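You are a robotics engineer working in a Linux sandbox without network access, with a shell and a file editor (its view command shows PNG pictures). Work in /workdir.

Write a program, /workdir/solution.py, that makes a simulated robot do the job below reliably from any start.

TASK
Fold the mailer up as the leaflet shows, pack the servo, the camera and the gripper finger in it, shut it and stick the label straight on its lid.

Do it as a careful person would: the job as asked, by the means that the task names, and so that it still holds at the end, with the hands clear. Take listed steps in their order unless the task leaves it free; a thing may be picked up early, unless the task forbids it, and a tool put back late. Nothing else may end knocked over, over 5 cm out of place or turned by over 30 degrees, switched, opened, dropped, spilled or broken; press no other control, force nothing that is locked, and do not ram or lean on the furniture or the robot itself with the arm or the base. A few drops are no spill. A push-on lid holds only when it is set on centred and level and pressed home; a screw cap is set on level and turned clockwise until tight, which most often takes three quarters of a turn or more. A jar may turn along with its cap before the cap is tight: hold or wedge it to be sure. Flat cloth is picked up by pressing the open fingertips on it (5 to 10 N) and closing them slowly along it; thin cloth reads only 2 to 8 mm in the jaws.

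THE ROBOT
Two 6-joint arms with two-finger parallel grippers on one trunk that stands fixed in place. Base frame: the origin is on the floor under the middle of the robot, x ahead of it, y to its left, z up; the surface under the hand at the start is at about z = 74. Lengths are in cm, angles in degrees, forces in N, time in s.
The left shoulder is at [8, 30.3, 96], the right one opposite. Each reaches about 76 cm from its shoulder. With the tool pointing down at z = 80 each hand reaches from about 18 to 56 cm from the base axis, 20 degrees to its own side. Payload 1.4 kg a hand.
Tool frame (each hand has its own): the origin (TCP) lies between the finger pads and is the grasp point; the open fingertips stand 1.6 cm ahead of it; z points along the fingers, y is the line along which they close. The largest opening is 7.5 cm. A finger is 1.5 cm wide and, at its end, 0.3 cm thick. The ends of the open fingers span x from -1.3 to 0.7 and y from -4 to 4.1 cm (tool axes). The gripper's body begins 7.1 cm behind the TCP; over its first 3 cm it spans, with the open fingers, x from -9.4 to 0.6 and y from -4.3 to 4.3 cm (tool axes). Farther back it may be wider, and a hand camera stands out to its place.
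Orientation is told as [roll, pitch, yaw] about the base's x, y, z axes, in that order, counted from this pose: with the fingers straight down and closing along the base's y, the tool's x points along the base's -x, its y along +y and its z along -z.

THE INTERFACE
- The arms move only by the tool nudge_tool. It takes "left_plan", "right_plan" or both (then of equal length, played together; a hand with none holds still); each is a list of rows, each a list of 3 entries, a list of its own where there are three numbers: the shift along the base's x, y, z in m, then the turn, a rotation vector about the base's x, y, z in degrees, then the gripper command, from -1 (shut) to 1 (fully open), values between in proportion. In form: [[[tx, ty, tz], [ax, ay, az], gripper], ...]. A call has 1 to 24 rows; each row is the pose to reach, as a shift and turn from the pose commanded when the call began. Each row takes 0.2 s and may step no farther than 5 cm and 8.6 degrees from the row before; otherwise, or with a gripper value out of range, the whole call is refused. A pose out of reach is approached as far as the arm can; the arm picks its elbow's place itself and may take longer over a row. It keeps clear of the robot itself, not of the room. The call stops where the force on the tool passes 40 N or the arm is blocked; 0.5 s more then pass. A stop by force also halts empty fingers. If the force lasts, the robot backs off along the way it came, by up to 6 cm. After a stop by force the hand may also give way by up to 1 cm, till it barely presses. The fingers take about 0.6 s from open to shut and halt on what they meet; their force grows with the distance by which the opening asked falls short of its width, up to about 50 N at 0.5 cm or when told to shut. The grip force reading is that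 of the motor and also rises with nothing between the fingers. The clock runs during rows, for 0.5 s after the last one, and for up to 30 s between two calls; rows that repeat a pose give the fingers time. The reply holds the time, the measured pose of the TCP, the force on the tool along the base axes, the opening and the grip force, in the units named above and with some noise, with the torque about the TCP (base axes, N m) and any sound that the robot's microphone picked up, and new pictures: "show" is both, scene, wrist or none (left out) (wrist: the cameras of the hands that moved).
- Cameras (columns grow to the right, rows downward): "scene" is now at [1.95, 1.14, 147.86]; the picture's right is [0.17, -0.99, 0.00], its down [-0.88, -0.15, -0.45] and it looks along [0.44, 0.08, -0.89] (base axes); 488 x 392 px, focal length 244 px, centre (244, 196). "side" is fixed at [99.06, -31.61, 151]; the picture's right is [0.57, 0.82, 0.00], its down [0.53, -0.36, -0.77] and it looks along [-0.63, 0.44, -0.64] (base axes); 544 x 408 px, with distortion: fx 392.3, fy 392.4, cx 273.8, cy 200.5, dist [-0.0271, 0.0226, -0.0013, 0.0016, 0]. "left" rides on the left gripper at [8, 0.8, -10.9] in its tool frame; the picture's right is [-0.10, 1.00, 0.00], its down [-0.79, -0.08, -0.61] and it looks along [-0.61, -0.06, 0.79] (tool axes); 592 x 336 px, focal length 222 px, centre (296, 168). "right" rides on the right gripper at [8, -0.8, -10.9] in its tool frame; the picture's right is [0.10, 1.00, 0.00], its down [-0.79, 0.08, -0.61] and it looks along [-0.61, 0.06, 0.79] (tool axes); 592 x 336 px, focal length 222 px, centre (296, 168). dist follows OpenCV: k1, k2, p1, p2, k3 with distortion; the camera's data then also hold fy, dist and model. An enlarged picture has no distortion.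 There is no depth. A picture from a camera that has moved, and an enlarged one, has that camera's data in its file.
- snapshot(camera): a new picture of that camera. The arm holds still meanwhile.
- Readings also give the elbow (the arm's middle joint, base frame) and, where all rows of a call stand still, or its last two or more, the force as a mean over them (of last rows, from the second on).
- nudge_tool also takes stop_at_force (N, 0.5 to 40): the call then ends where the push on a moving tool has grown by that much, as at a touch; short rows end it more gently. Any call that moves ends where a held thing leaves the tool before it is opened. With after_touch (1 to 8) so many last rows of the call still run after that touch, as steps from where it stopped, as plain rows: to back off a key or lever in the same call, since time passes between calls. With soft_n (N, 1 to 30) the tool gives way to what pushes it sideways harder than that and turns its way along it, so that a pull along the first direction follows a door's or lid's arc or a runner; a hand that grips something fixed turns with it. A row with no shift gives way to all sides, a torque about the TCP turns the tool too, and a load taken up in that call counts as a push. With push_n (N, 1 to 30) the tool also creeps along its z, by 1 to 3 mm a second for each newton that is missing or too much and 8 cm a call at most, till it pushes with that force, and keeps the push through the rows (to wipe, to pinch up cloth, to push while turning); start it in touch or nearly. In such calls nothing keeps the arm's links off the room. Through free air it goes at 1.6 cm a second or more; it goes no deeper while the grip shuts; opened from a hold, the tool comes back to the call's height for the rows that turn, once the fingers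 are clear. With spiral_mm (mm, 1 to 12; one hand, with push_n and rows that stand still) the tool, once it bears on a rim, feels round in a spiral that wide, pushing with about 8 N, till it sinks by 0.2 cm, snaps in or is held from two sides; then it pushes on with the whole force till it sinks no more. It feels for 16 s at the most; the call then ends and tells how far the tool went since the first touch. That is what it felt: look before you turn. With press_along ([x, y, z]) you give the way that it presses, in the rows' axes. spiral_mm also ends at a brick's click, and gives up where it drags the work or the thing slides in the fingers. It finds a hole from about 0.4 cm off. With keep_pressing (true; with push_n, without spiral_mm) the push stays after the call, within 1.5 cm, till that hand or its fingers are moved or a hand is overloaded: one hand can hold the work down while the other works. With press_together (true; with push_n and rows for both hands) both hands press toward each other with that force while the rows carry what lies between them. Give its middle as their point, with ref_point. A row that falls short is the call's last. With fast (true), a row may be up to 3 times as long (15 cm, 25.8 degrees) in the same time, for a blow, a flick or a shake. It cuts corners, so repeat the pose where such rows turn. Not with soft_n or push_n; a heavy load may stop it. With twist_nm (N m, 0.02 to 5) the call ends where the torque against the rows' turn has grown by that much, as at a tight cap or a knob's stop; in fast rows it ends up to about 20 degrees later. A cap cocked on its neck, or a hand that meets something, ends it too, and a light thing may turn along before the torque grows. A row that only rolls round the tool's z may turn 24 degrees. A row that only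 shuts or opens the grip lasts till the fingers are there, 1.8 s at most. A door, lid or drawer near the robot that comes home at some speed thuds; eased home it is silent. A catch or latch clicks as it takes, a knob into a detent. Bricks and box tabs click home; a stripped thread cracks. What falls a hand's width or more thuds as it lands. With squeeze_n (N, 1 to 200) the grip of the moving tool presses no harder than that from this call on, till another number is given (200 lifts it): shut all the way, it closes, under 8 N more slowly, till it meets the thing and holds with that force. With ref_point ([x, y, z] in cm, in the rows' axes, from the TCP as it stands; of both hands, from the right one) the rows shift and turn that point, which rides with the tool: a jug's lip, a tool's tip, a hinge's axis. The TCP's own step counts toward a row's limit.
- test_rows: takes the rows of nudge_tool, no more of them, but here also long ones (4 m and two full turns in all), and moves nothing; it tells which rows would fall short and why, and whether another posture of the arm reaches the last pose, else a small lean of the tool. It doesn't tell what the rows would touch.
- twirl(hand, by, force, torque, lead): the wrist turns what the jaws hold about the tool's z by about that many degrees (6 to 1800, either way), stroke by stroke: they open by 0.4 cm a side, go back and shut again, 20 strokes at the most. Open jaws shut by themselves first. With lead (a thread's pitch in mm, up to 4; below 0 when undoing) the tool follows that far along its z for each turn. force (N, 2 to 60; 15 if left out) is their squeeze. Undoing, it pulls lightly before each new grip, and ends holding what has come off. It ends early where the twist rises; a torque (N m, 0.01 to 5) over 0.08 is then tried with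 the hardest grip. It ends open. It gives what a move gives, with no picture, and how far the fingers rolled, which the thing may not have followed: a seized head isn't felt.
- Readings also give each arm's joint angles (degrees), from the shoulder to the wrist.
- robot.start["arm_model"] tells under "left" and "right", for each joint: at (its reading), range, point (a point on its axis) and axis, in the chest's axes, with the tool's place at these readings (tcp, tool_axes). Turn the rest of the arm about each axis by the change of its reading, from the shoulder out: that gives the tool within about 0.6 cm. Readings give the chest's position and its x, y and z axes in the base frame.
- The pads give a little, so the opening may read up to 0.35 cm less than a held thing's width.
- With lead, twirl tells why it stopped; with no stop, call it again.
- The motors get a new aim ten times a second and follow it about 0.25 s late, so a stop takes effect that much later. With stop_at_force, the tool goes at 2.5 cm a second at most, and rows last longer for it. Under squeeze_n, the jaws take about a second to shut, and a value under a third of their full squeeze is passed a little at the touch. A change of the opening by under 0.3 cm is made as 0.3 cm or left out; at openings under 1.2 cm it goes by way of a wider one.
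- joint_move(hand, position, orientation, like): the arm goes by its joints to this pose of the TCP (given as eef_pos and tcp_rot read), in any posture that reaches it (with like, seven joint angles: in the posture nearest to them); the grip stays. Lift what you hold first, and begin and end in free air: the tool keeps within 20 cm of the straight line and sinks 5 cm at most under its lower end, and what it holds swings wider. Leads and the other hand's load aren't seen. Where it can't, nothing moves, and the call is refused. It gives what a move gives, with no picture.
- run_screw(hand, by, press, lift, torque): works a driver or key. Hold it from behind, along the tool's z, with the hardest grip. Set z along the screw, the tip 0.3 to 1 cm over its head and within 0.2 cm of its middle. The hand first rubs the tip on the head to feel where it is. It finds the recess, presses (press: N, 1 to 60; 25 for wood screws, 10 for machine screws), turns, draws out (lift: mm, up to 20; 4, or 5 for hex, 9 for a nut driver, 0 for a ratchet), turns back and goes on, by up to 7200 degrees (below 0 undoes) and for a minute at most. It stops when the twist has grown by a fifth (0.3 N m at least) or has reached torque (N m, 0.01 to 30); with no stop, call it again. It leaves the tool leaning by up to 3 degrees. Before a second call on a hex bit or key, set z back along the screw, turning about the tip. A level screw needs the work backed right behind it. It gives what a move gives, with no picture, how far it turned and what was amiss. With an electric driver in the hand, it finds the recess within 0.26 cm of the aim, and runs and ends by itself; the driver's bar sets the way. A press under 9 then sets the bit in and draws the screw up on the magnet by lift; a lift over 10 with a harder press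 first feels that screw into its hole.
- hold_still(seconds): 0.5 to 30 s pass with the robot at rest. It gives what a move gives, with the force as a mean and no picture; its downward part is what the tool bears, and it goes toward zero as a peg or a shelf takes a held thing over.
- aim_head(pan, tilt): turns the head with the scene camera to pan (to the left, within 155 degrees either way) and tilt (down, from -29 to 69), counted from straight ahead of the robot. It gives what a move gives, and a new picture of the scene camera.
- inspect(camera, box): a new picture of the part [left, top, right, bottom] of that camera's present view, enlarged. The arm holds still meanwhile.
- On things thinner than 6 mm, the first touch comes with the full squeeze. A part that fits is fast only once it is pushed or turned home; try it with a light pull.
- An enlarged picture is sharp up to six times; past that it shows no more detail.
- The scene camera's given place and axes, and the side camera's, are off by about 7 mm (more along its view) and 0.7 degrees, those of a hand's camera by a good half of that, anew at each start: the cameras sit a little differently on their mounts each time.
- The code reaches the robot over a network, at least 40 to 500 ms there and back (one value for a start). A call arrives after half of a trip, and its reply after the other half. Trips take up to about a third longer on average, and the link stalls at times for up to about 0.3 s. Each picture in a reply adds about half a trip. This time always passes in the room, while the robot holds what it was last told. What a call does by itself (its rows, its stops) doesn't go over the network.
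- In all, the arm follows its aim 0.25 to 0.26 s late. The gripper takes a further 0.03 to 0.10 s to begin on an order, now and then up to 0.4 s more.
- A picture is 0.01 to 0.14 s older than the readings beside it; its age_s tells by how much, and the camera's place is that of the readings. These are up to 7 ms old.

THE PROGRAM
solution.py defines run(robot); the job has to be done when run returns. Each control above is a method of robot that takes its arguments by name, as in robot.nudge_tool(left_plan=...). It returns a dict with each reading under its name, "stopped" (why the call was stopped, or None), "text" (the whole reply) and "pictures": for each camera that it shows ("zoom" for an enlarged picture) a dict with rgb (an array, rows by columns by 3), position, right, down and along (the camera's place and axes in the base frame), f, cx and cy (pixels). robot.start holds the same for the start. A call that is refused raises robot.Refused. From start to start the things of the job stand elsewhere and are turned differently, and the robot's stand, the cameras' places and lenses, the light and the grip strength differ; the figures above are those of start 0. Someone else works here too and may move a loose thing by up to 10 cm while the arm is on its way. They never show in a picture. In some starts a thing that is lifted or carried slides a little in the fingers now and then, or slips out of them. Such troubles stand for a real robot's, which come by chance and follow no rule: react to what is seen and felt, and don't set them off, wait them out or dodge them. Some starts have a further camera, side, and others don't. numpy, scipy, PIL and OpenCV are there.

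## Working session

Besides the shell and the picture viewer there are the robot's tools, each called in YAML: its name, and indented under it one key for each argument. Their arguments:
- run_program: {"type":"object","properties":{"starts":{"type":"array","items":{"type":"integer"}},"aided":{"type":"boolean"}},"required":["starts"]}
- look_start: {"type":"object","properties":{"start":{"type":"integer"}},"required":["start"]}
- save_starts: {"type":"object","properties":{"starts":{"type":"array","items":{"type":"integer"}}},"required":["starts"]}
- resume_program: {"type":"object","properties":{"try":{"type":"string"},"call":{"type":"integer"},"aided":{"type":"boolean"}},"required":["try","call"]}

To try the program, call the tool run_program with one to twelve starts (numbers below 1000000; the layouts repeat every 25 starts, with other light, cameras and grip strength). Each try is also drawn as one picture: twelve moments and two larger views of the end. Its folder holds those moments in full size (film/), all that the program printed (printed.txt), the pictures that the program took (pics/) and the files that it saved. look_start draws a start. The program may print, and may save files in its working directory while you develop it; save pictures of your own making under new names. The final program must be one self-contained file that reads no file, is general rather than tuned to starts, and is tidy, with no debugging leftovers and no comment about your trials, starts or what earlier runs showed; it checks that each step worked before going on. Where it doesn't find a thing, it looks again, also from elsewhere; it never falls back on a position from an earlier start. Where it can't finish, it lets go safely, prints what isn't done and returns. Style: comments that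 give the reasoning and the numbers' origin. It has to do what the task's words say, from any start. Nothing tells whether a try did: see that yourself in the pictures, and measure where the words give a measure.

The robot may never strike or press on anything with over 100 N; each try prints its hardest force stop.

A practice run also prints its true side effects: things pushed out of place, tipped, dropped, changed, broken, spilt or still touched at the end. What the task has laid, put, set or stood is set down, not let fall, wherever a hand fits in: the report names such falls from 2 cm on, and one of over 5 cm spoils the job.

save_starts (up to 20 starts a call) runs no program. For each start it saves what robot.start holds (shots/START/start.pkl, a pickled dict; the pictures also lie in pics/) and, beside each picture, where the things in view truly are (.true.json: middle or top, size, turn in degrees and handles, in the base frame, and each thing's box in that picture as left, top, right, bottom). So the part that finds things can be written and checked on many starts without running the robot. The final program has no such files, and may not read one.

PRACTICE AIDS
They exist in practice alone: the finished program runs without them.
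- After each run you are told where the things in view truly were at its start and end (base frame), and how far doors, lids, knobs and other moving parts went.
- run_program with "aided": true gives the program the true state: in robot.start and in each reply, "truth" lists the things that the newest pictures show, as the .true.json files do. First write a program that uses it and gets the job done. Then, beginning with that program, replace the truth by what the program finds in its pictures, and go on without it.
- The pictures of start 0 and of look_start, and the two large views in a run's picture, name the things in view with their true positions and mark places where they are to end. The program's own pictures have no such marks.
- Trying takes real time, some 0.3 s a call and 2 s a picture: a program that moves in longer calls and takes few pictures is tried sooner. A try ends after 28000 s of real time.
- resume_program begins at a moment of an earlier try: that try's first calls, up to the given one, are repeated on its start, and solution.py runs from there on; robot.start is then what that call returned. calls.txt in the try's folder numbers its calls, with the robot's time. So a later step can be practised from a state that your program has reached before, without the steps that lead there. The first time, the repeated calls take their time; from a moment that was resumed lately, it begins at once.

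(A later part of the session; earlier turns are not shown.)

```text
truly, at the start (base frame, cm): mailer middle [39.2, -10.4, 74.1], turned 25.0 degrees; servo middle [50.3, 18.3, 74.9], turned 139.0 degrees; mailer inside top [39.0, -10.0, 74.3], turned 25.0 degrees; camera middle [34.7, 35.3, 74.9], turned 63.0 degrees; gripper finger middle [49.8, 35.0, 74.9], turned -145.0 degrees; label middle [54.2, -39.6, 81.5], turned -71.0 degrees; mailer left outer wall middle [27.2, -16.1, 74.1], turned to -0.0 degrees (shut 90.0, open 0.0); mailer left back ear middle [24.1, -7.1, 74.1], turned to 0.0 degrees (shut 90.0, open 0.0); mailer back wall middle [35.1, -1.7, 74.1], turned to -0.0 degrees (shut 90.0, open 0.0); mailer left wall top middle [23.9, -17.7, 74.1], turned to -0.0 degrees (shut 90.0, open 0.0); mailer left front ear middle [32.2, -24.1, 74.1], turned to -0.0 degrees (shut 90.0, open 0.0); mailer left inner wall middle [20.5, -19.3, 74.1], turned to -0.0 degrees (shut 90.0, open 0.0); mailer front wall middle [43.3, -19.0, 74.1], turned to 0.0 degrees (shut 90.0, open 0.0); mailer left lid wing middle [20.9, 1.9, 74.1], turned to 0.0 degrees (shut 90.0, open 0.0); mailer lid middle [31.0, 6.7, 74.1], turned to -0.0 degrees (shut 90.0, open 0.0); mailer right back ear middle [46.2, 3.4, 74.1], turned to 0.0 degrees (shut 90.0, open 0.0)
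truly, at the end (base frame, cm): mailer middle [43.5, 0.8, 74.1], turned -82.0 degrees; servo middle [41.7, 4.9, 75.2], turned -170.0 degrees; mailer inside top [43.9, 0.8, 74.3], turned -82.0 degrees; camera middle [43.5, -4.2, 75.2], turned 6.0 degrees; gripper finger middle [43.2, 0.1, 75.2], turned -173.0 degrees; label middle [44.4, -1.3, 80.9], turned -82.0 degrees; mailer left wall top middle [42.1, 10.2, 81.0], turned to 88.5 degrees (shut 90.0, open 0.0); mailer left front ear middle [38.7, 9.7, 77.5], turned to 89.5 degrees (shut 90.0, open 0.0); label feeder middle [58.3, -38.2, 77.7], turned -71.0 degrees; mailer left outer wall middle [42.1, 10.5, 77.6], turned to 89.6 degrees (shut 90.0, open 0.0); mailer right wall top middle [44.9, -8.6, 81.0], turned to 88.3 degrees (shut 90.0, open 0.0); mailer right front ear middle [41.5, -9.1, 77.5], turned to 89.5 degrees (shut 90.0, open 0.0); mailer left lid wing middle [42.3, 9.4, 78.2], turned to 88.9 degrees (shut 90.0, open 0.0); mailer left inner wall middle [42.2, 9.8, 77.6], turned to 91.1 degrees (shut 90.0, open 0.0); mailer left back ear middle [45.4, 10.7, 77.4], turned to 89.6 degrees (shut 90.0, open 0.0); mailer right outer wall middle [44.9, -9.0, 77.6], turned to 89.6 degrees (shut 90.0, open 0.0)
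truly, parts that move: mailer left outer wall turns from 90 (shut) to 0 (open) degrees: -0 at the start, -0.1 to 90.4 on the way, 89.6 at the end; mailer left back ear turns from 90 (shut) to 0 (open) degrees: 0 at the start, 0 to 172 on the way, 89.6 at the end; mailer back wall turns from 90 (shut) to 0 (open) degrees: -0 at the start, -0.1 to 91.3 on the way, 91.1 at the end; mailer left wall top turns from 90 (shut) to 0 (open) degrees: -0 at the start, -2.4 to 90.9 on the way, 88.5 at the end; mailer left front ear turns from 90 (shut) to 0 (open) degrees: -0 at the start, -53.7 to 172 on the way, 89.5 at the end; mailer left inner wall turns from 90 (shut) to 0 (open) degrees: -0 at the start, -0 to 138.7 on the way, 91.1 at the end; mailer front wall turns from 90 (shut) to 0 (open) degrees: 0 at the start, 0 to 154.9 on the way, 89.3 at the end; mailer left lid wing turns from 90 (shut) to 0 (open) degrees: 0 at the start, 0 to 96.4 on the way, 88.9 at the end
Trouble with the right wall: the right wall's tabs did not click home.
Trouble with the right wall: the right wall's tabs did not click home.
Trouble with the left wall: the left wall's tabs did not click home.

start 222: the program ran to its end; ended at 966 s after 507 calls; force stops 0; side effects: none; picture: runs/115_start222/film.png
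truly, at the start (base frame, cm): mailer middle [44.3, 1.6, 74.1], turned 39.0 degrees; servo middle [52.9, 26.7, 74.9], turned 112.0 degrees; mailer inside top [44.0, 1.9, 74.3], turned 39.0 degrees; camera middle [35.6, 40.3, 74.9], turned 45.0 degrees; gripper finger middle [51.3, 42.6, 74.9], turned 87.0 degrees; label middle [48.4, -27.1, 81.5], turned -126.0 degrees; mailer right lid wing middle [41.0, 23.5, 74.1], turned to 0.0 degrees (shut 90.0, open 0.0); mailer tuck flap middle [26.6, 23.3, 74.1], turned to -0.0 degrees (shut 90.0, open 0.0); mailer lid middle [32.3, 16.3, 74.1], turned to -0.0 degrees (shut 90.0, open 0.0); mailer right back ear middle [47.8, 16.7, 74.1], turned to 0.0 degrees (shut 90.0, open 0.0); mailer left wall top middle [31.1, -9.1, 74.1], turned to 0.0 degrees (shut 90.0, open 0.0); mailer left inner wall middle [28.3, -11.4, 74.1], turned to 0.0 degrees (shut 90.0, open 0.0); mailer left outer wall middle [34.0, -6.7, 74.1], turned to 0.0 degrees (shut 90.0, open 0.0); mailer left back ear middle [28.8, 1.2, 74.1], turned to 0.0 degrees (shut 90.0, open 0.0); mailer back wall middle [38.2, 9.0, 74.1], turned to -0.0 degrees (shut 90.0, open 0.0); mailer left lid wing middle [23.6, 9.2, 74.1], turned to 0.0 degrees (shut 90.0, open 0.0)
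truly, at the end (base frame, cm): mailer middle [41.9, 2.0, 74.1], turned -80.0 degrees; servo middle [39.7, 6.1, 75.2], turned -169.0 degrees; mailer inside top [42.3, 2.0, 74.3], turned -80.0 degrees; camera middle [42.4, -2.9, 75.2], turned 10.0 degrees; gripper finger middle [42.9, 1.6, 75.2], turned 9.0 degrees; label middle [42.0, -0.5, 80.9], turned -80.0 degrees; mailer left wall top middle [40.3, 11.4, 81.0], turned to 89.0 degrees (shut 90.0, open 0.0); label feeder middle [51.9, -29.7, 77.7], turned -126.0 degrees; mailer left front ear middle [37.0, 10.8, 77.5], turned to 89.6 degrees (shut 90.0, open 0.0); mailer left outer wall middle [40.3, 11.7, 77.6], turned to 89.6 degrees (shut 90.0, open 0.0); mailer left lid wing middle [40.5, 10.6, 78.2], turned to 88.3 degrees (shut 90.0, open 0.0); mailer left inner wall middle [40.4, 11.0, 77.6], turned to 91.2 degrees (shut 90.0, open 0.0); mailer left back ear middle [43.6, 11.9, 77.4], turned to 89.6 degrees (shut 90.0, open 0.0); mailer right wall top middle [43.5, -7.4, 81.0], turned to 88.3 degrees (shut 90.0, open 0.0); mailer right front ear middle [40.1, -8.0, 77.5], turned to 89.6 degrees (shut 90.0, open 0.0); mailer right outer wall middle [43.6, -7.7, 77.6], turned to 89.6 degrees (shut 90.0, open 0.0)
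truly, parts that move: mailer right lid wing turns from 90 (shut) to 0 (open) degrees: 0 at the start, -3 to 95.2 on the way, 88.3 at the end; mailer tuck flap turns from 90 (shut) to 0 (open) degrees: -0 at the start, -0 to 120.5 on the way, 88.5 at the end; mailer lid turns from 90 (shut) to 0 (open) degrees: -0 at the start, -1.3 to 91.1 on the way, 91.1 at the end; mailer right back ear turns from 90 (shut) to 0 (open) degrees: 0 at the start, 0 to 172 on the way, 89.6 at the end; mailer left wall top turns from 90 (shut) to 0 (open) degrees: 0 at the start, -2 to 91.2 on the way, 89 at the end; mailer left inner wall turns from 90 (shut) to 0 (open) degrees: 0 at the start, 0 to 139.6 on the way, 91.2 at the end; mailer left outer wall turns from 90 (shut) to 0 (open) degrees: 0 at the start, -0.1 to 90.4 on the way, 89.6 at the end; mailer left back ear turns from 90 (shut) to 0 (open) degrees: 0 at the start, 0 to 172 on the way, 89.6 at the end
Trouble with the right wall: the right wall's tabs did not click home.

start 239: the program ran to its end; ended at 966 s after 448 calls; force stops 0; side effects: none; picture: runs/115_start239/film.png
truly, at the start (base frame, cm): mailer middle [36.4, 0.5, 74.1], turned -78.0 degrees; servo middle [47.8, 34.4, 74.9], turned 139.0 degrees; mailer inside top [36.8, 0.6, 74.3], turned -78.0 degrees; camera middle [28.0, 34.9, 74.9], turned 90.0 degrees; gripper finger middle [36.7, 31.1, 74.9], turned 34.0 degrees; label middle [60.9, -36.8, 81.5], turned -127.0 degrees; mailer front wall middle [27.1, -1.5, 74.1], turned to 0.0 degrees (shut 90.0, open 0.0); mailer right front ear middle [29.8, -13.5, 74.1], turned to -0.0 degrees (shut 90.0, open 0.0); mailer right outer wall middle [39.3, -12.4, 74.1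], turned to 0.0 degrees (shut 90.0, open 0.0); mailer right wall top middle [40.1, -16.1, 74.1], turned to 0.0 degrees (shut 90.0, open 0.0); mailer left front ear middle [24.5, 10.4, 74.1], turned to -0.0 degrees (shut 90.0, open 0.0); mailer left inner wall middle [31.9, 20.7, 74.1], turned to 0.0 degrees (shut 90.0, open 0.0); mailer right inner wall middle [40.9, -19.7, 74.1], turned to 0.0 degrees (shut 90.0, open 0.0); mailer left wall top middle [32.7, 17.1, 74.1], turned to 0.0 degrees (shut 90.0, open 0.0); mailer back wall middle [45.7, 2.6, 74.1], turned to -0.0 degrees (shut 90.0, open 0.0); mailer left outer wall middle [33.5, 13.5, 74.1], turned to 0.0 degrees (shut 90.0, open 0.0)
truly, at the end (base frame, cm): mailer middle [42.9, 0.5, 74.1], turned -83.0 degrees; servo middle [40.9, 4.7, 75.2], turned -174.0 degrees; mailer inside top [43.3, 0.6, 74.3], turned -83.0 degrees; camera middle [42.9, -4.4, 75.2], turned -173.0 degrees; gripper finger middle [43.7, -0.1, 75.2], turned 7.0 degrees; label middle [43.6, -1.6, 80.9], turned -83.0 degrees; mailer left wall top middle [41.7, 10.0, 81.0], turned to 89.3 degrees (shut 90.0, open 0.0); mailer left front ear middle [38.3, 9.5, 77.5], turned to 89.5 degrees (shut 90.0, open 0.0); mailer right wall top middle [44.1, -8.9, 81.0], turned to 88.5 degrees (shut 90.0, open 0.0); mailer right front ear middle [40.7, -9.3, 77.5], turned to 89.6 degrees (shut 90.0, open 0.0); mailer left outer wall middle [41.7, 10.3, 77.6], turned to 89.6 degrees (shut 90.0, open 0.0); mailer left lid wing middle [41.9, 9.2, 78.2], turned to 88.9 degrees (shut 90.0, open 0.0); mailer left inner wall middle [41.8, 9.6, 77.6], turned to 90.4 degrees (shut 90.0, open 0.0); mailer right outer wall middle [44.2, -9.3, 77.6], turned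 to 89.6 degrees (shut 90.0, open 0.0); mailer left back ear middle [45.0, 10.4, 77.4], turned to 89.6 degrees (shut 90.0, open 0.0); mailer right lid wing middle [44.1, -8.2, 78.2], turned to 88.4 degrees (shut 90.0, open 0.0)
truly, parts that move: mailer front wall turns from 90 (shut) to 0 (open) degrees: 0 at the start, 0 to 152.6 on the way, 89.3 at the end; mailer right front ear turns from 90 (shut) to 0 (open) degrees: -0 at the start, -46 to 172 on the way, 89.6 at the end; mailer right outer wall turns from 90 (shut) to 0 (open) degrees: 0 at the start, -0.1 to 90.4 on the way, 89.6 at the end; mailer right wall top turns from 90 (shut) to 0 (open) degrees: 0 at the start, -1.7 to 91 on the way, 88.5 at the end; mailer left front ear turns from 90 (shut) to 0 (open) degrees: -0 at the start, -46 to 172 on the way, 89.5 at the end; mailer left inner wall turns from 90 (shut) to 0 (open) degrees: 0 at the start, 0 to 139.1 on the way, 90.4 at the end; mailer right inner wall turns from 90 (shut) to 0 (open) degrees: 0 at the start, 0 to 134.2 on the way, 91.6 at the end; mailer left wall top turns from 90 (shut) to 0 (open) degrees: 0 at the start, -2.4 to 91.3 on the way, 89.3 at the end
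```

```bash
cd /workdir/runs; for d in 115_*; do echo "## $d"; grep -E "FAILED|PRINT|=== end" $d/log.txt | cut -c1-160; done; sed -n '/=== 4,1/,$p' 115_start227/log.txt | cut -c1-230 | head -110
```

```text
## 115_start222
PRINT Trouble with the right wall: the right wall's tabs did not click home.
=== end call 507 t 966 00:43:26
## 115_start227
FAILED Failed('the right hand is held up')
FAILED Failed('the right hand is held up')
FAILED Failed('the right hand is held up')
PRINT STOP Failed('the right hand is held up')
## 115_start228
=== end call 420 t 795 00:33:23
## 115_start233
=== end call 443 t 777 00:31:59
## 115_start237
PRINT Trouble with the right wall: the right wall's tabs did not click home.
PRINT Trouble with the right wall: the right wall's tabs did not click home.
PRINT Trouble with the left wall: the left wall's tabs did not click home.
=== end call 581 t 1208 00:52:56
## 115_start239
=== end call 448 t 965 00:38:36
## 115_start241
=== end call 426 t 785 00:32:25
## 115_start250
FAILED Stopped('a move ended early: stopped in row 3 (left hand): the force on the tool passed its limit at 40 N (the readings are from after the stop); the com
=== end call 459 t 865 00:37:32
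## 115_start256
=== end call 434 t 852 00:34:33
## 115_start269
=== end call 437 t 752 00:32:39
## 115_start296
PRINT Trouble with the left wall: the left wall's tabs did not click home.
FAILED Failed('the label is not in the hand')
=== end call 565 t 1013 00:43:54
## 115_start311
=== end call 454 t 754 00:31:46
=== 4,1 raising the front wall call 122 t 278 00:09:29
123   l[-4.2,3.0,1.4] e[0,0,-0.1] F[-1,0,1] g00 r[2.4,-14.2,1.4] e[0,-0.2,-0.1] F[0,1,1] g00  
124   l[-4.6,2.8,0.1] e[-0.4,-0.2,-0.2] F[1,0,17] g00 r[2.4,-14.1,0] e[0,-0.4,0] F[0,-1,3] g00  
125   l[-4.4,2.4,0.1] e[-0.2,-0.6,-0.2] F[0,2,18] g00 r[2.1,-9.5,4.1] e[-0.3,0.9,0.3] F[2,-4,-2] g00  F=60 
126   l[-4.4,2.6,0] e[-0.2,-0.4,-0.2] F[0,1,17] g00 r[3.8,-1.3,2.9] e[-0.7,-0.6,1.4] F[1,-4,18] g00  MAI(47.5,-0.3,0.1,-86) Lfe=-36 F=150 Ro=2 Rfe=-36 
127   l[-4.5,2.8,0.1] e[-0.3,-0.2,-0.2] F[0,0,16] g00 r[2.7,-8.5,5.3] e[0,-0.2,-0.1] F[1,-1,0] g00  Lfe=-32 F=84 Rfe=-32 
128   l[-4.6,2.9,9.8] e[-0.3,-0.1,-0.2] F[-1,0,-2] g00 r[9.0,-10,12.0] e[0,0,0] F[0,2,0] g00  
129 LOOK [ 47.1  -0.6 -85.5] err [-0.4 -0.3  0.5] n 151  {'F': 88}
=== 5,0 folding the right front ear call 129 t 298 00:10:15
130   l[-8.8,-7.5,11.7] e[-0.1,-0.1,-0.1] F[1,2,0] g4.56 r[17.9,-13.7,11.4] e[0.1,0,0] F[-1,2,0] g00  
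131 LOOK [ 47.1  -0.6 -85.6] err [-0.4 -0.3  0.4] n 190  
132   l[-6.0,-6.7,5.3] e[0,0,-0.2] F[-1,-1,0] g4.56  
133   l[-6.0,-6.7,5.2] e[0,0,-0.2] F[0,-1,0] g0.21  
134   l[-6.1,-6.9,5.2] e[-0.1,-0.1,-0.2] F[1,1,0] g0.21 r[17.8,-13.6,11.4] e[0,0.1,0.1] F[0,1,0] g00  MAI(39.6,2.4,0.2,-90) 
135   l[-6.3,-7.4,5.0] e[-0.3,-0.7,-0.4] F[-1,1,7] g0.21  MAI(39.2,2.6,0.2,-90) 
136 LOOK [ 38.8   2.3 -89.5] err [-0.4 -0.3  0.5] n 168  
137   l[-6.2,-7.1,5.0] e[-0.2,-0.4,-0.5] F[2,2,7] g0.21 r[12.7,-12.9,2.7] e[0.2,-0.2,-0.2] F[0,0,1] g00  
139   l[-6.9,-6.2,5.0] e[-0.9,0.5,-0.4] F[-3,2,6] g0.21 a[1,1,3] r[7.9,-8.7,4.8] e[2.1,-3.9,1.0] F[5,-3,7] g00  MAI(40.5,4.1,0.2,-85) Rfe=-27 
FAILED Failed('the right hand is held up')
140   l[-6.5,-5.9,3.5] e[-0.1,0.2,0] F[-1,0,0] g1.41  MAI(41.2,5.8,0.2,-81) F=81 
141   r[7.6,-8.8,4.8] e[-0.3,-0.1,0] F[0,0,1] g1.20  Rfe=-23 
142   l[-8.3,-6.8,8.1] e[-0.1,-0.1,-0.1] F[0,0,-1] g1.41  
143   l[-8.3,-6.7,14.1] e[-0.1,-0.1,0] F[0,0,-2] g1.41  
144   r[9.2,-7.7,9.4] e[0,0,0] F[0,1,-1] g1.20  
145   r[9.2,-7.7,15.4] e[0,0.1,-0.1] F[0,0,-1] g1.20  
146   l[-35.9,-13.6,25.7] e[0,-0.1,-0.3] F[0,-2,-1] g00 r[40,-14.1,26.1] e[-0.2,0,0.1] F[-1,0,-2] g00  
=== 5,0 folding the right front ear call 146 t 335 00:11:51
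147   l[-8.5,-7.5,11.8] e[0.1,-0.1,-0.1] F[-1,-1,1] g4.56 r[17.9,-13.6,11.1] e[0.1,0,-0.3] F[0,-2,0] g00  
148 LOOK [ 40.8   5.2 -79.7] err [-0.4 -0.4  0.3] n 148 moved 
149   l[-8.6,-7.5,11.9] e[0,-0.1,0] F[0,0,0] g4.56 r[17.8,-13.6,11.2] e[0,0,-0.2] F[0,-1,-1] g00  
150 LOOK [ 40.8   5.3 -79.9] err [-0.4 -0.3  0.1] n 141  
151   l[-6.2,-7.0,5.1] e[-0.2,-0.3,-0.3] F[-2,-1,1] g4.56  
152   l[-6.1,-6.8,5.1] e[-0.1,-0.1,-0.3] F[-1,0,0] g0.21  F=84 
153   l[-6.2,-6.7,5.3] e[-0.2,0,-0.2] F[-1,-1,0] g0.21 r[17.8,-13.6,11.3] e[0,0,0] F[-1,1,1] g00  MAI(39.8,2.4,0.2,-90) 
154   l[-6.2,-7.2,5.0] e[-0.2,-0.4,-0.4] F[-2,0,12] g0.21  
155 LOOK [ 39.2   2.1 -89.5] err [-0.4 -0.3  0.5] n 166  
156   l[-6.2,-7.1,5.0] e[-0.2,-0.4,-0.4] F[1,0,9] g0.21 r[12.6,-13.0,2.8] e[0.1,-0.2,-0.1] F[-1,0,1] g00  
158   l[-6.8,-6.1,5.0] e[-0.8,0.6,-0.4] F[-4,1,7] g0.21 a[1,1,3] r[7.9,-8.4,4.8] e[2.1,-3.6,1.0] F[5,-2,8] g00  MAI(41.1,3.7,0.2,-85) 
FAILED Failed('the right hand is held up')
159   l[-6.3,-5.7,3.6] e[-0.1,0.2,0.1] F[1,1,2] g1.41  MAI(41.7,5.2,0.2,-80) 
160   r[7.9,-8.4,4.7] e[0,0,-0.1] F[0,-1,0] g1.20  
161   l[-7.9,-6.5,8.1] e[0,0.1,-0.1] F[0,1,-1] g1.41  F=81 
162   l[-7.9,-6.5,14.0] e[0,0,-0.2] F[1,1,-1] g1.41  
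163   r[9.4,-7.6,9.3] e[0.2,-0.1,-0.1] F[0,0,-2] g1.20  
164   r[9.4,-7.5,15.5] e[0.2,0,0] F[0,0,-1] g1.20  
165   l[-36.2,-13.9,25.8] e[-0.2,0,-0.2] F[1,-1,-1] g00 r[40.2,-14.5,26.0] e[0.3,0,0] F[-1,1,0] g00  
=== 5,0 folding the right front ear call 165 t 374 00:13:34
166   l[-8.7,-7.6,11.8] e[-0.1,-0.2,0] F[-1,-1,-1] g4.47 r[17.9,-13.9,11.1] e[0.1,-0.2,-0.3] F[1,0,-1] g00  
167 LOOK [ 41.1   4.8 -79.1] err [-0.5 -0.4  0.9] n 155 moved 
168   l[-8.7,-7.5,11.9] e[0,-0.2,0.1] F[1,1,0] g4.47 r[17.8,-13.9,11.0] e[0,-0.3,-0.3] F[-1,-3,-1] g00  
169 LOOK [ 41.1   4.8 -79.2] err [-0.5 -0.4  0.8] n 146  
170   l[-6.2,-6.9,5.4] e[-0.2,-0.2,0] F[-1,1,0] g4.47  
171   l[-6.2,-6.8,5.4] e[-0.2,-0.1,0] F[-1,0,1] g0.24  F=84 
172   l[-6.1,-6.7,5.4] e[-0.1,0,0] F[0,-1,0] g0.24 r[17.8,-13.6,11.4] e[0,0,0] F[0,1,0] g00  MAI(39.9,2.4,0.2,-90) 
173   l[-6.1,-7.0,5.2] e[-0.1,-0.3,-0.2] F[-3,0,12] g0.24  
174 LOOK [ 39.5   2.  -89.3] err [-0.4 -0.4  0.7] n 153  
175   l[-6.2,-7.1,5.2] e[-0.2,-0.4,-0.2] F[-1,-1,12] g0.24 r[12.6,-13.1,2.7] e[0.1,-0.3,-0.2] F[2,1,2] g00  
177   l[-6.6,-6.2,5.3] e[-0.6,0.5,-0.2] F[-3,0,12] g0.24 a[0,1,3] r[8.0,-8.5,4.9] e[2.3,-3.6,1.1] F[7,-3,7] g00  MAI(41.2,3.4,0.2,-85) 
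FAILED Failed('the right hand is held up')

PRINT STOP Failed('the right hand is held up')
STATE Li=39 Lt=0 flap=0 Lfe=-32 Lo=0 Lbe=0 lid=-0 Rw=0 F=83 Lw=0 B=-0 Rbe=1 Ro=3 Rfe=-23 Rt=1 Ri=50
```

```bash
cd /workdir/runs; sed -n '/=== 3,0/,/=== 4,1/p' 115_start227/log.txt | cut -c1-230 | head -70; grep -H -o -E "Ro=[0-9]+|Lo=[0-9]+" <(for d in 115_* 109_*; do sed -n '/=== 3,0/,/=== 9,0/p' $d/log.txt; done) | sort | uniq -c
```

```text
=== 3,0 bending the inner walls call 89 t 194 00:06:09
90   l[-25.4,-0.1,2.8] e[0,-0.1,-0.2] F[0,0,2] g1.98 r[25.2,-0.3,2.9] e[-0.2,-0.3,-0.2] F[1,0,0] g2.01  
91 LOOK [ 46.5   2.3 -82.6] err [-0.4 -0.3  0.4] n 248  {'Li': 0, 'Ri': 0}
92   l[-25.4,-0.2,1.1] e[0,-0.2,-0.1] F[0,-1,0] g1.98 r[25.2,-0.2,1.2] e[-0.2,-0.2,-0.1] F[0,-3,1] g2.01  
93   l[-25.4,-0.2,0.1] e[0,-0.2,0.1] F[-1,-2,4] g1.98 r[25.3,-0.6,0.1] e[-0.1,-0.6,0.1] F[1,-3,5] g2.01  
94   l[-23.3,0,0.2] e[0.3,0,0.2] F[-11,-1,3] g2.04 r[23.5,-0.3,0.2] e[-0.1,-0.3,0.1] F[11,0,4] g2.10  
95   l[-23.0,0,2.5] e[0.2,0,0.1] F[-11,0,1] g2.07 r[23.1,-0.3,2.4] e[-0.1,-0.3,-0.1] F[12,2,1] g2.10  Li=10 Lt=9 Rt=9 Ri=9 
96   l[-22.8,-0.5,2.7] e[0.4,-0.5,0.3] F[-11,-3,3] g2.04 r[23.1,1.2,2.9] e[-0.1,1.2,0.4] F[11,3,3] g2.10  MAI(47.0,3.1,0.1,-88) Ri=12 
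97   l[-20.9,-0.2,5.4] e[0.3,-0.2,0.2] F[-9,0,6] g2.04 r[18.8,1.0,6.6] e[-2.4,1.0,1.3] F[5,1,10] g2.01 a[2,4,1]  Li=41 Rt=5 Ri=72 
98   l[-25.1,-0.3,3.8] e[0.3,-0.3,-0.2] F[0,-2,0] g1.98 r[25.2,0.1,4.1] e[-0.2,0.1,0] F[0,3,0] g2.01  MAI(47.1,-0.1,0.2,-88) Li=15 Lt=-1 Rt=-1 Ri=40 
99 LOOK [ 46.7  -0.4 -87.9] err [-0.4 -0.3  0.1] n 244 moved {'Li': 14, 'Ri': 39}
100   l[-25.2,-0.2,1.5] e[0.2,-0.2,0] F[-1,1,1] g1.98 r[3.9,0,1.4] e[-0.1,0,-0.1] F[0,-1,1] g00  
101   r[4.0,-0.2,0.2] e[0,-0.2,0] F[0,2,12] g00  
102   l[-17.3,0,4.9] e[0.1,0,0.4] F[-3,-2,1] g1.98 r[3.8,-0.3,0.3] e[-0.2,-0.3,0] F[2,1,11] g00  Li=81 Lt=10 
103   l[-24.9,-0.4,4.8] e[0.1,-0.4,-0.2] F[1,0,0] g1.98 r[3.9,-0.3,0.2] e[-0.1,-0.3,0] F[2,-2,10] g00  Li=40 Lt=1 
104   l[-24.9,-0.2,10] e[0.1,-0.2,0] F[0,0,0] g1.98 r[3.8,-0.1,9.9] e[-0.2,-0.1,-0.1] F[0,0,-2] g00  
105   l[-4.1,-0.5,1.4] e[-0.1,-0.5,-0.1] F[1,1,0] g00 r[25.5,-0.1,1.2] e[0.1,-0.1,-0.4] F[0,0,1] g2.01  
106   l[-4.1,-0.7,0.2] e[-0.1,-0.7,-0.1] F[-2,-2,12] g00  
107   l[-4.0,-0.6,0.3] e[0,-0.6,0] F[-2,0,12] g00 r[17.3,0,4.7] e[-0.1,0,0.2] F[3,-2,0] g1.98  Ro=19 Rt=11 Ri=99 
108   l[-4.2,-0.6,0.3] e[-0.2,-0.6,0] F[-2,-1,11] g00 r[25.1,-0.2,4.8] e[0.1,-0.2,-0.2] F[0,0,-1] g2.01  Ro=5 Rt=1 Ri=51 
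109   l[-3.8,-0.1,9.8] e[0.2,-0.1,-0.2] F[0,-1,-1] g00 r[25.0,0.2,10] e[0,0.2,0] F[0,0,-1] g2.01  
110 LOOK [ 46.7  -0.5 -87.9] err [-0.4 -0.3  0.1] n 185  {'Li': 41, 'Ri': 56}
=== 4,0 raising the front wall call 110 t 246 00:08:13
111   l[-2.6,3.1,10.1] e[-0.1,0.1,0.1] F[0,-3,-1] g00 r[2.3,-13.5,11.9] e[-0.1,0,-0.1] F[-1,0,1] g3.00  
112 LOOK [ 46.7  -0.5 -87.9] err [-0.4 -0.3  0.1] n 147  {'F': 0}
113   l[-2.5,3.0,1.6] e[0,0,0.1] F[0,0,0] g00 r[2.3,-14.2,1.1] e[-0.1,0,-0.1] F[0,-1,1] g3.00  
114   l[-2.8,2.6,0.1] e[-0.3,-0.4,-0.2] F[1,2,18] g00  
115   l[-2.7,2.2,-0.1] e[-0.2,-0.8,-0.3] F[0,5,18] g00 r[2.2,-12.5,0.2] e[-0.2,0.3,0.2] F[1,-9,3] g3.06  
116   l[-2.6,2.2,-0.1] e[-0.1,-0.8,-0.4] F[-1,4,19] g00 r[2.2,-12.5,0.4] e[-0.2,0.2,0.1] F[0,-8,1] g3.06  F=4 
117   l[-2.6,2.2,-0.2] e[-0.1,-0.8,-0.4] F[0,5,16] g00 r[2.4,-11.8,2.4] e[0,0.5,-0.3] F[1,-7,-3] g3.06  F=21 
118   l[-2.6,2.4,0] e[-0.1,-0.6,-0.3] F[0,3,19] g00 r[2.4,-10.3,4.8] e[0,0.7,0] F[1,-5,0] g3.03  F=46 
119   l[-2.7,2.7,0.1] e[-0.2,-0.3,-0.2] F[-1,0,18] g00 r[2.5,-14.2,3.9] e[0.1,0,0] F[1,0,0] g3.00  F=19 
120   l[-2.5,2.8,0.7] e[0,-0.2,0.4] F[-1,0,3] g00  
121   l[-2.5,2.9,9.9] e[0,-0.1,-0.1] F[-1,0,0] g00 r[2.4,-13.4,12.2] e[0,0.1,0.2] F[1,-1,0] g3.00  
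122 LOOK [ 46.9  -0.5 -86.7] err [-0.4 -0.3  0.3] n 113  {'F': 18}
=== 4,1 raising the front wall call 122 t 278 00:09:29
      2 /dev/fd/63:Lo=0
      4 /dev/fd/63:Lo=1
      2 /dev/fd/63:Lo=4
      2 /dev/fd/63:Lo=5
      1 /dev/fd/63:Lo=9
      4 /dev/fd/63:Ro=0
      7 /dev/fd/63:Ro=1
      2 /dev/fd/63:Ro=12
      3 /dev/fd/63:Ro=13
      1 /dev/fd/63:Ro=19
      2 /dev/fd/63:Ro=2
      1 /dev/fd/63:Ro=3
      3 /dev/fd/63:Ro=4
      3 /dev/fd/63:Ro=5
      1 /dev/fd/63:Ro=6
      1 /dev/fd/63:Ro=7
```

```bash
cd /workdir/runs; for d in 115_* 109_* 10[0-8]_* 08[0-9]_*; do s=$(sed -n '/=== 3,0/,/=== 4,0/p' $d/log.txt | grep -E "LOOK|\[-?17\.[0-9],|\[-?16\.[0-9]," | sed -E 's/.*\{(.*)\}.*/{\1}/; s/.*g[0-9.]+ +//' | tr -d "'" | tr '\n' '|' | cut -c1-200); [ -n "$s" ] && echo "$d $s"; done
```

```text
115_start222 {Li: 0, Ri: 0}|{Li: 17, Ri: 25}|Li=84 Lt=11 |Ro=6 Rt=12 Ri=106 |{Li: 43, Ri: 54}|
115_start227 {Li: 0, Ri: 0}|{Li: 14, Ri: 39}|Li=81 Lt=10 |Ro=19 Rt=11 Ri=99 |{Li: 41, Ri: 56}|
115_start228 {Li: 0, Ri: 0}|{Li: 22, Ri: 18}|Li=81 Lt=11 |Ri=82 Rt=11 |{Li: 41, Ri: 42}|
115_start233 {Li: 0, Ri: 0}|{Li: 14, Ri: 30}|Li=84 Lt=11 |Rt=11 Ri=104 Ro=7 |{Li: 42, Ri: 54}|
115_start237 {Li: 0, Ri: 0}|{Li: 18, Ri: 23}|Li=78 Lt=11 |Ri=70 Rt=12 Ro=4 |{Li: 40, Ri: 36}|
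115_start239 {Li: 0, Ri: 0}|{Li: 19, Ri: 18}|Li=80 Lt=11 |Ri=72 Rt=12 Ro=4 |{Li: 40, Ri: 37}|
115_start241 {Li: 0, Ri: 0}|{Li: 10, Ri: 35}|Li=82 Lt=10 |Ri=100 Rt=10 Ro=13 |{Li: 39, Ri: 52}|
115_start250 {Li: 0, Ri: 0}|{Li: 17, Ri: 16}|Li=83 Lt=11 |Ri=107 Rt=11 |{Li: 42, Ri: 55}|
115_start256 {Li: 0, Ri: 0}|{Li: 33, Ri: 16}|Lt=10 Lo=9 Li=107 |Ri=76 Rt=12 |{Li: 56, Ri: 39}|
115_start269 {Li: 0, Ri: 0}|{Li: 12, Ri: 46}|Li=74 Lt=12 Lo=4 |Ri=101 Rt=11 Ro=13 |{Li: 37, Ri: 54}|
115_start296 {Li: 0, Ri: 0}|{Li: 20, Ri: 19}|Lt=12 Li=76 |Ri=72 Rt=12 Ro=5 |{Li: 38, Ri: 36}|
115_start311 {Li: 0, Ri: 0}|{Li: 17, Ri: 18}|Li=72 Lt=12 Lo=4 |Ri=73 Rt=12 Ro=5 |{Li: 36, Ri: 37}|
109_start175 {Li: 0, Ri: 0}|{Li: 17, Ri: 17}|Li=82 Lt=12 |Ri=105 Rt=12 |{Li: 42, Ri: 55}|
109_start177 {Li: 0, Ri: 0}|{Li: 15, Ri: 35}|Li=76 Lt=12 Lo=5 |Ro=12 Rt=11 Ri=105 |{Li: 39, Ri: 55}|
109_start180 {Li: 0, Ri: 0}|{Li: 20, Ri: 25}|Li=80 Lt=12 |Ri=73 Rt=12 |{Li: 40, Ri: 36}|
109_start183 {Li: 0, Ri: 0}|{Li: 21, Ri: 23}|Li=76 Lt=12 |Rt=12 Ri=82 |{Li: 39, Ri: 42}|
109_start186 {Li: 0, Ri: 0}|{Li: 16, Ri: 25}|Li=77 Lt=10 |Ri=79 Rt=12 |{Li: 38, Ri: 39}|
109_start190 {Li: 0, Ri: 0}|{Li: 20, Ri: 22}|Li=81 Lt=11 |Ri=79 Rt=11 |{Li: 41, Ri: 40}|
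109_start191 {Li: 0, Ri: 0}|{Li: 15, Ri: 33}|Li=86 Lt=12 |Ri=104 Rt=11 Ro=12 |{Li: 40, Ri: 54}|
109_start192 {Li: 0, Ri: 0}|{Li: 13, Ri: 21}|Li=82 Lt=11 |Rt=12 Ri=73 |{Li: 41, Ri: 36}|
109_start193 {Li: 0, Ri: 0}|{Li: 21, Ri: 19}|Li=76 Lt=11 |Ri=80 Rt=11 |{Li: 39, Ri: 40}|
109_start194 {Li: 0, Ri: 0}|{Li: 16, Ri: 28}|Li=80 Lt=12 |Ri=108 Rt=10 Ro=4 |{Li: 40, Ri: 56}|
109_start197 {Li: 0, Ri: 0}|{Li: 16, Ri: 36}|Li=84 Lt=11 |Ro=13 Rt=11 Ri=102 |{Li: 42, Ri: 53}|
109_start198 {Li: 0, Ri: 0}|{Li: 22, Ri: 18}|Li=75 Lt=12 Lo=5 |Ri=76 Rt=11 |{Li: 38, Ri: 38}|
108_start175 {Li: 0, Ri: 0}|{Li: 4, Ri: 41}|Li=28 Lt=35 Lo=12 |Ri=22 Rt=28 Ro=21 |{Li: 27, Ri: 41}|
108_start177 {Li: 0, Ri: 0}|{Li: 3, Ri: 40}|Li=31 Lt=21 Lo=22 |Ro=21 Rt=28 Ri=25 |{Li: 37, Ri: 43}|
108_start180 {Li: 0, Ri: 0}|{Li: 16, Ri: 18}|Li=77 Lt=15 |Ri=58 Rt=20 Ro=5 |{Li: 42, Ri: 35}|
108_start183 {Li: 0, Ri: 0}|{Li: 16, Ri: 18}|Lo=4 Li=67 Lt=20 |Rt=12 Ri=76 Ro=3 |{Li: 39, Ri: 39}|
108_start190 {Li: 0, Ri: 0}|{Li: 24, Ri: 5}|Li=68 Lt=18 Lo=6 |{Li: 32, Ri: 3}|Li=72 Lt=16 Lo=5 |Ri=64 Rt=20 Ro=4 |{Li: 41, Ri: 38}|
108_start191 {Li: 0, Ri: 0}|{Li: 3, Ri: 33}|Li=51 Lt=24 Lo=10 |Ri=36 Rt=25 Ro=14 |{Li: 32, Ri: 35}|
108_start192 {Li: 0, Ri: 0}|{Li: 5, Ri: 19}|Li=58 Lt=23 Lo=6 |Ro=2 Rt=14 Ri=75 |{Li: 36, Ri: 41}|
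108_start193 {Li: 0, Ri: 0}|{Li: 25, Ri: 5}|Li=36 Lt=28 Lo=13 |Ri=50 Rt=27 Ro=9 |{Li: 28, Ri: 34}|
108_start194 {Li: 0, Ri: 0}|{Li: 3, Ri: 19}|Li=18 Lt=62 Lo=5 |Ri=65 Rt=17 Ro=5 |{Li: 37, Ri: 36}|
108_start197 {Li: 0, Ri: 0}|{Li: 3, Ri: 25}|Li=14 Lt=59 Lo=8 |Ro=7 Rt=20 Ri=51 |{Li: 34, Ri: 31}|
080_start0 {Li: 0, Ri: 1}|MAI(38.2,10.3,0.1,-90) Li=72 Lt=11 Ri=70 Rt=10 |{Li: 36, Ri: 35}|
080_start16 {Li: 0, Ri: 0}|MAI(46.4,-5.8,0.1,-90) Ri=120 Rt=11 Ro=8 Li=15 Lt=8 Lo=6 |{Li: 7, Ri: 62}|{Li: 7, Ri: 62}|{Li: 19, Ri: 74}|
080_start4 {Li: -1, Ri: -1}|{Li: 32, Ri: 35}|
081_start101 {Li: 0, Ri: 0}|{Li: 34, Ri: 31}|
081_start102 {Li: 1, Ri: 0}|{Li: 21, Ri: 45}|{Li: 20, Ri: 45}|Li=64 Lt=13 Lo=5 Ro=18 Rt=10 Ri=88 |{Li: 32, Ri: 50}|
081_start103 {Li: 0, Ri: 0}|{Li: 47, Ri: 20}|{Li: 47, Ri: 20}|{Li: 55, Ri: 30}|
081_start104 {Li: 0, Ri: 0}|{Li: 17, Ri: 48}|{Li: 17, Ri: 48}|{Li: 26, Ri: 58}|
081_start106 {Li: 0, Ri: -1}|{Li: 41, Ri: 26}|
081_start110 {Li: 0, Ri: 0}|MAI(38.9,9.9,0.1,-91) Li=104 Lt=13 Lo=8 Ri=40 Rt=11 |{Li: 52, Ri: 19}|{Li: 52, Ri: 19}|{Li: 62, Ri: 25}|
081_start112 {Li: 0, Ri: 0}|{Li: 31, Ri: 31}|
081_start114 {Li: 0, Ri: 0}|MAI(41.3,-3.2,0.1,-89) Li=42 Lt=10 Ri=106 Rt=13 Ro=8 |{Li: 19, Ri: 51}|{Li: 19, Ri: 52}|{Li: 21, Ri: 63}|{Li: 20, Ri: 63}|{Li: 21, Ri: 69}|
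081_start120 {Li: 0, Ri: 0}|MAI(41.2,2.9,0.1,-91) Li=77 Ri=63 Lt=11 Rt=12 |{Li: 39, Ri: 32}|
081_start121 {Li: 0, Ri: 0}|{Li: 38, Ri: 32}|
081_start122 {Li: 0, Ri: 0}|MAI(42.2,6.9,0.1,-89) Li=67 Lt=11 Ri=106 Rt=10 Ro=7 |{Li: 35, Ri: 57}|
082_start127 {Li: 0, Ri: 0}|{Li: 20, Ri: 22}|Li=74 Lt=12 Lo=3 |Ro=6 Rt=12 Ri=67 |{Li: 37, Ri: 34}|
082_start129 {Li: 0, Ri: -1}|{Li: 16, Ri: 29}|Lt=12 Li=78 |Ro=7 Rt=11 Ri=105 |{Li: 39, Ri: 55}|
082_start132 {Li: 0, Ri: 0}|{Li: 18, Ri: 22}|Li=78 Lt=11 |Ri=76 Rt=11 |{Li: 39, Ri: 38}|
082_start133 {Li: 0, Ri: 0}|{Li: 18, Ri: 29}|Li=80 Lt=11 |Rt=10 Ri=104 Ro=5 |{Li: 41, Ri: 55}|
082_start135 {Li: 0, Ri: 0}|{Li: 20, Ri: 14}|Li=76 Lt=12 Lo=4 |Ri=71 Rt=11 Ro=3 |{Li: 39, Ri: 36}|
082_start139 {Li: 0, Ri: 0}|{Li: 22, Ri: 20}|Li=73 Lt=10 |Ri=81 Rt=12 |{Li: 37, Ri: 41}|
082_start141 {Li: 0, Ri: 0}|{Li: 15, Ri: 25}|Li=83 Lt=11 |Ri=104 Rt=11 Ro=5 |{Li: 41, Ri: 54}|
082_start146 {Li: 0, Ri: 0}|{Li: 20, Ri: 18}|Lo=7 Lt=13 Li=70 |Ri=72 Rt=12 Ro=5 |{Li: 35, Ri: 36}|
082_start147 {Li: 0, Ri: 0}|{Li: 16, Ri: 28}|Li=83 Lt=11 |Ro=6 Ri=109 Rt=11 |{Li: 42, Ri: 56}|
082_start149 {Li: 0, Ri: 0}|{Li: 20, Ri: 22}|Li=82 Lt=12 |Ri=80 Rt=11 |{Li: 41, Ri: 40}|
088_start152 {Li: 0, Ri: 0}|{Li: 16, Ri: 21}|Li=67 Lt=13 Lo=8 |Rt=11 Ri=76 |{Li: 33, Ri: 39}|
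088_start155 {Li: 0, Ri: 0}|{Li: 19, Ri: 20}|Li=81 Lt=12 |Ri=106 Rt=11 Ro=4 |{Li: 42, Ri: 56}|
088_start158 {Li: 0, Ri: 0}|{Li: 20, Ri: 24}|Lo=6 Li=74 Lt=12 |Rt=11 Ri=102 Ro=4 |{Li: 37, Ri: 54}|
088_start160 {Li: 0, Ri: 0}|{Li: 21, Ri: 15}|Li=71 Lt=12 Lo=6 |Ri=73 Rt=12 Ro=3 |{Li: 36, Ri: 37}|
088_start161 {Li: 0, Ri: 0}|{Li: 19, Ri: 21}|Li=78 Lt=11 |Ri=76 Rt=12 Ro=5 |{Li: 39, Ri: 39}|
088_start163 {Li: 0, Ri: 0}|{Li: 17, Ri: 31}|Li=83 Lt=12 |Ro=12 Rt=11 Ri=103 |{Li: 42, Ri: 53}|
088_start164 {Li: 0, Ri: 0}|{Li: 17, Ri: 29}|Li=80 Lt=11 |Ri=102 Rt=11 Ro=7 |{Li: 39, Ri: 53}|
088_start165 {Li: 0, Ri: 0}|{Li: 19, Ri: 18}|Li=76 Lt=12 Lo=3 |Ri=68 Rt=12 Ro=5 |{Li: 38, Ri: 34}|
088_start166 {Li: 0, Ri: 0}|{Li: 17, Ri: 38}|Li=78 Lt=12 |Ri=102 Rt=11 Ro=11 |{Li: 40, Ri: 53}|
088_start167 {Li: 0, Ri: 0}|{Li: 12, Ri: 39}|Li=81 Lt=11 |Ro=11 Rt=10 Ri=106 |{Li: 41, Ri: 57}|
088_start171 {Li: 0, Ri: 0}|{Li: 25, Ri: 20}|Lt=11 Li=103 |Ri=86 Rt=11 |{Li: 53, Ri: 42}|
088_start172 {Li: 0, Ri: 0}|{Li: 17, Ri: 30}|Li=83 Lt=12 |Ro=8 Rt=12 Ri=106 |{Li: 42, Ri: 54}|sed: can't read 085_start9/log.txt: No such file or directory
sed: can't read 086_start9/log.txt: No such file or directory
```

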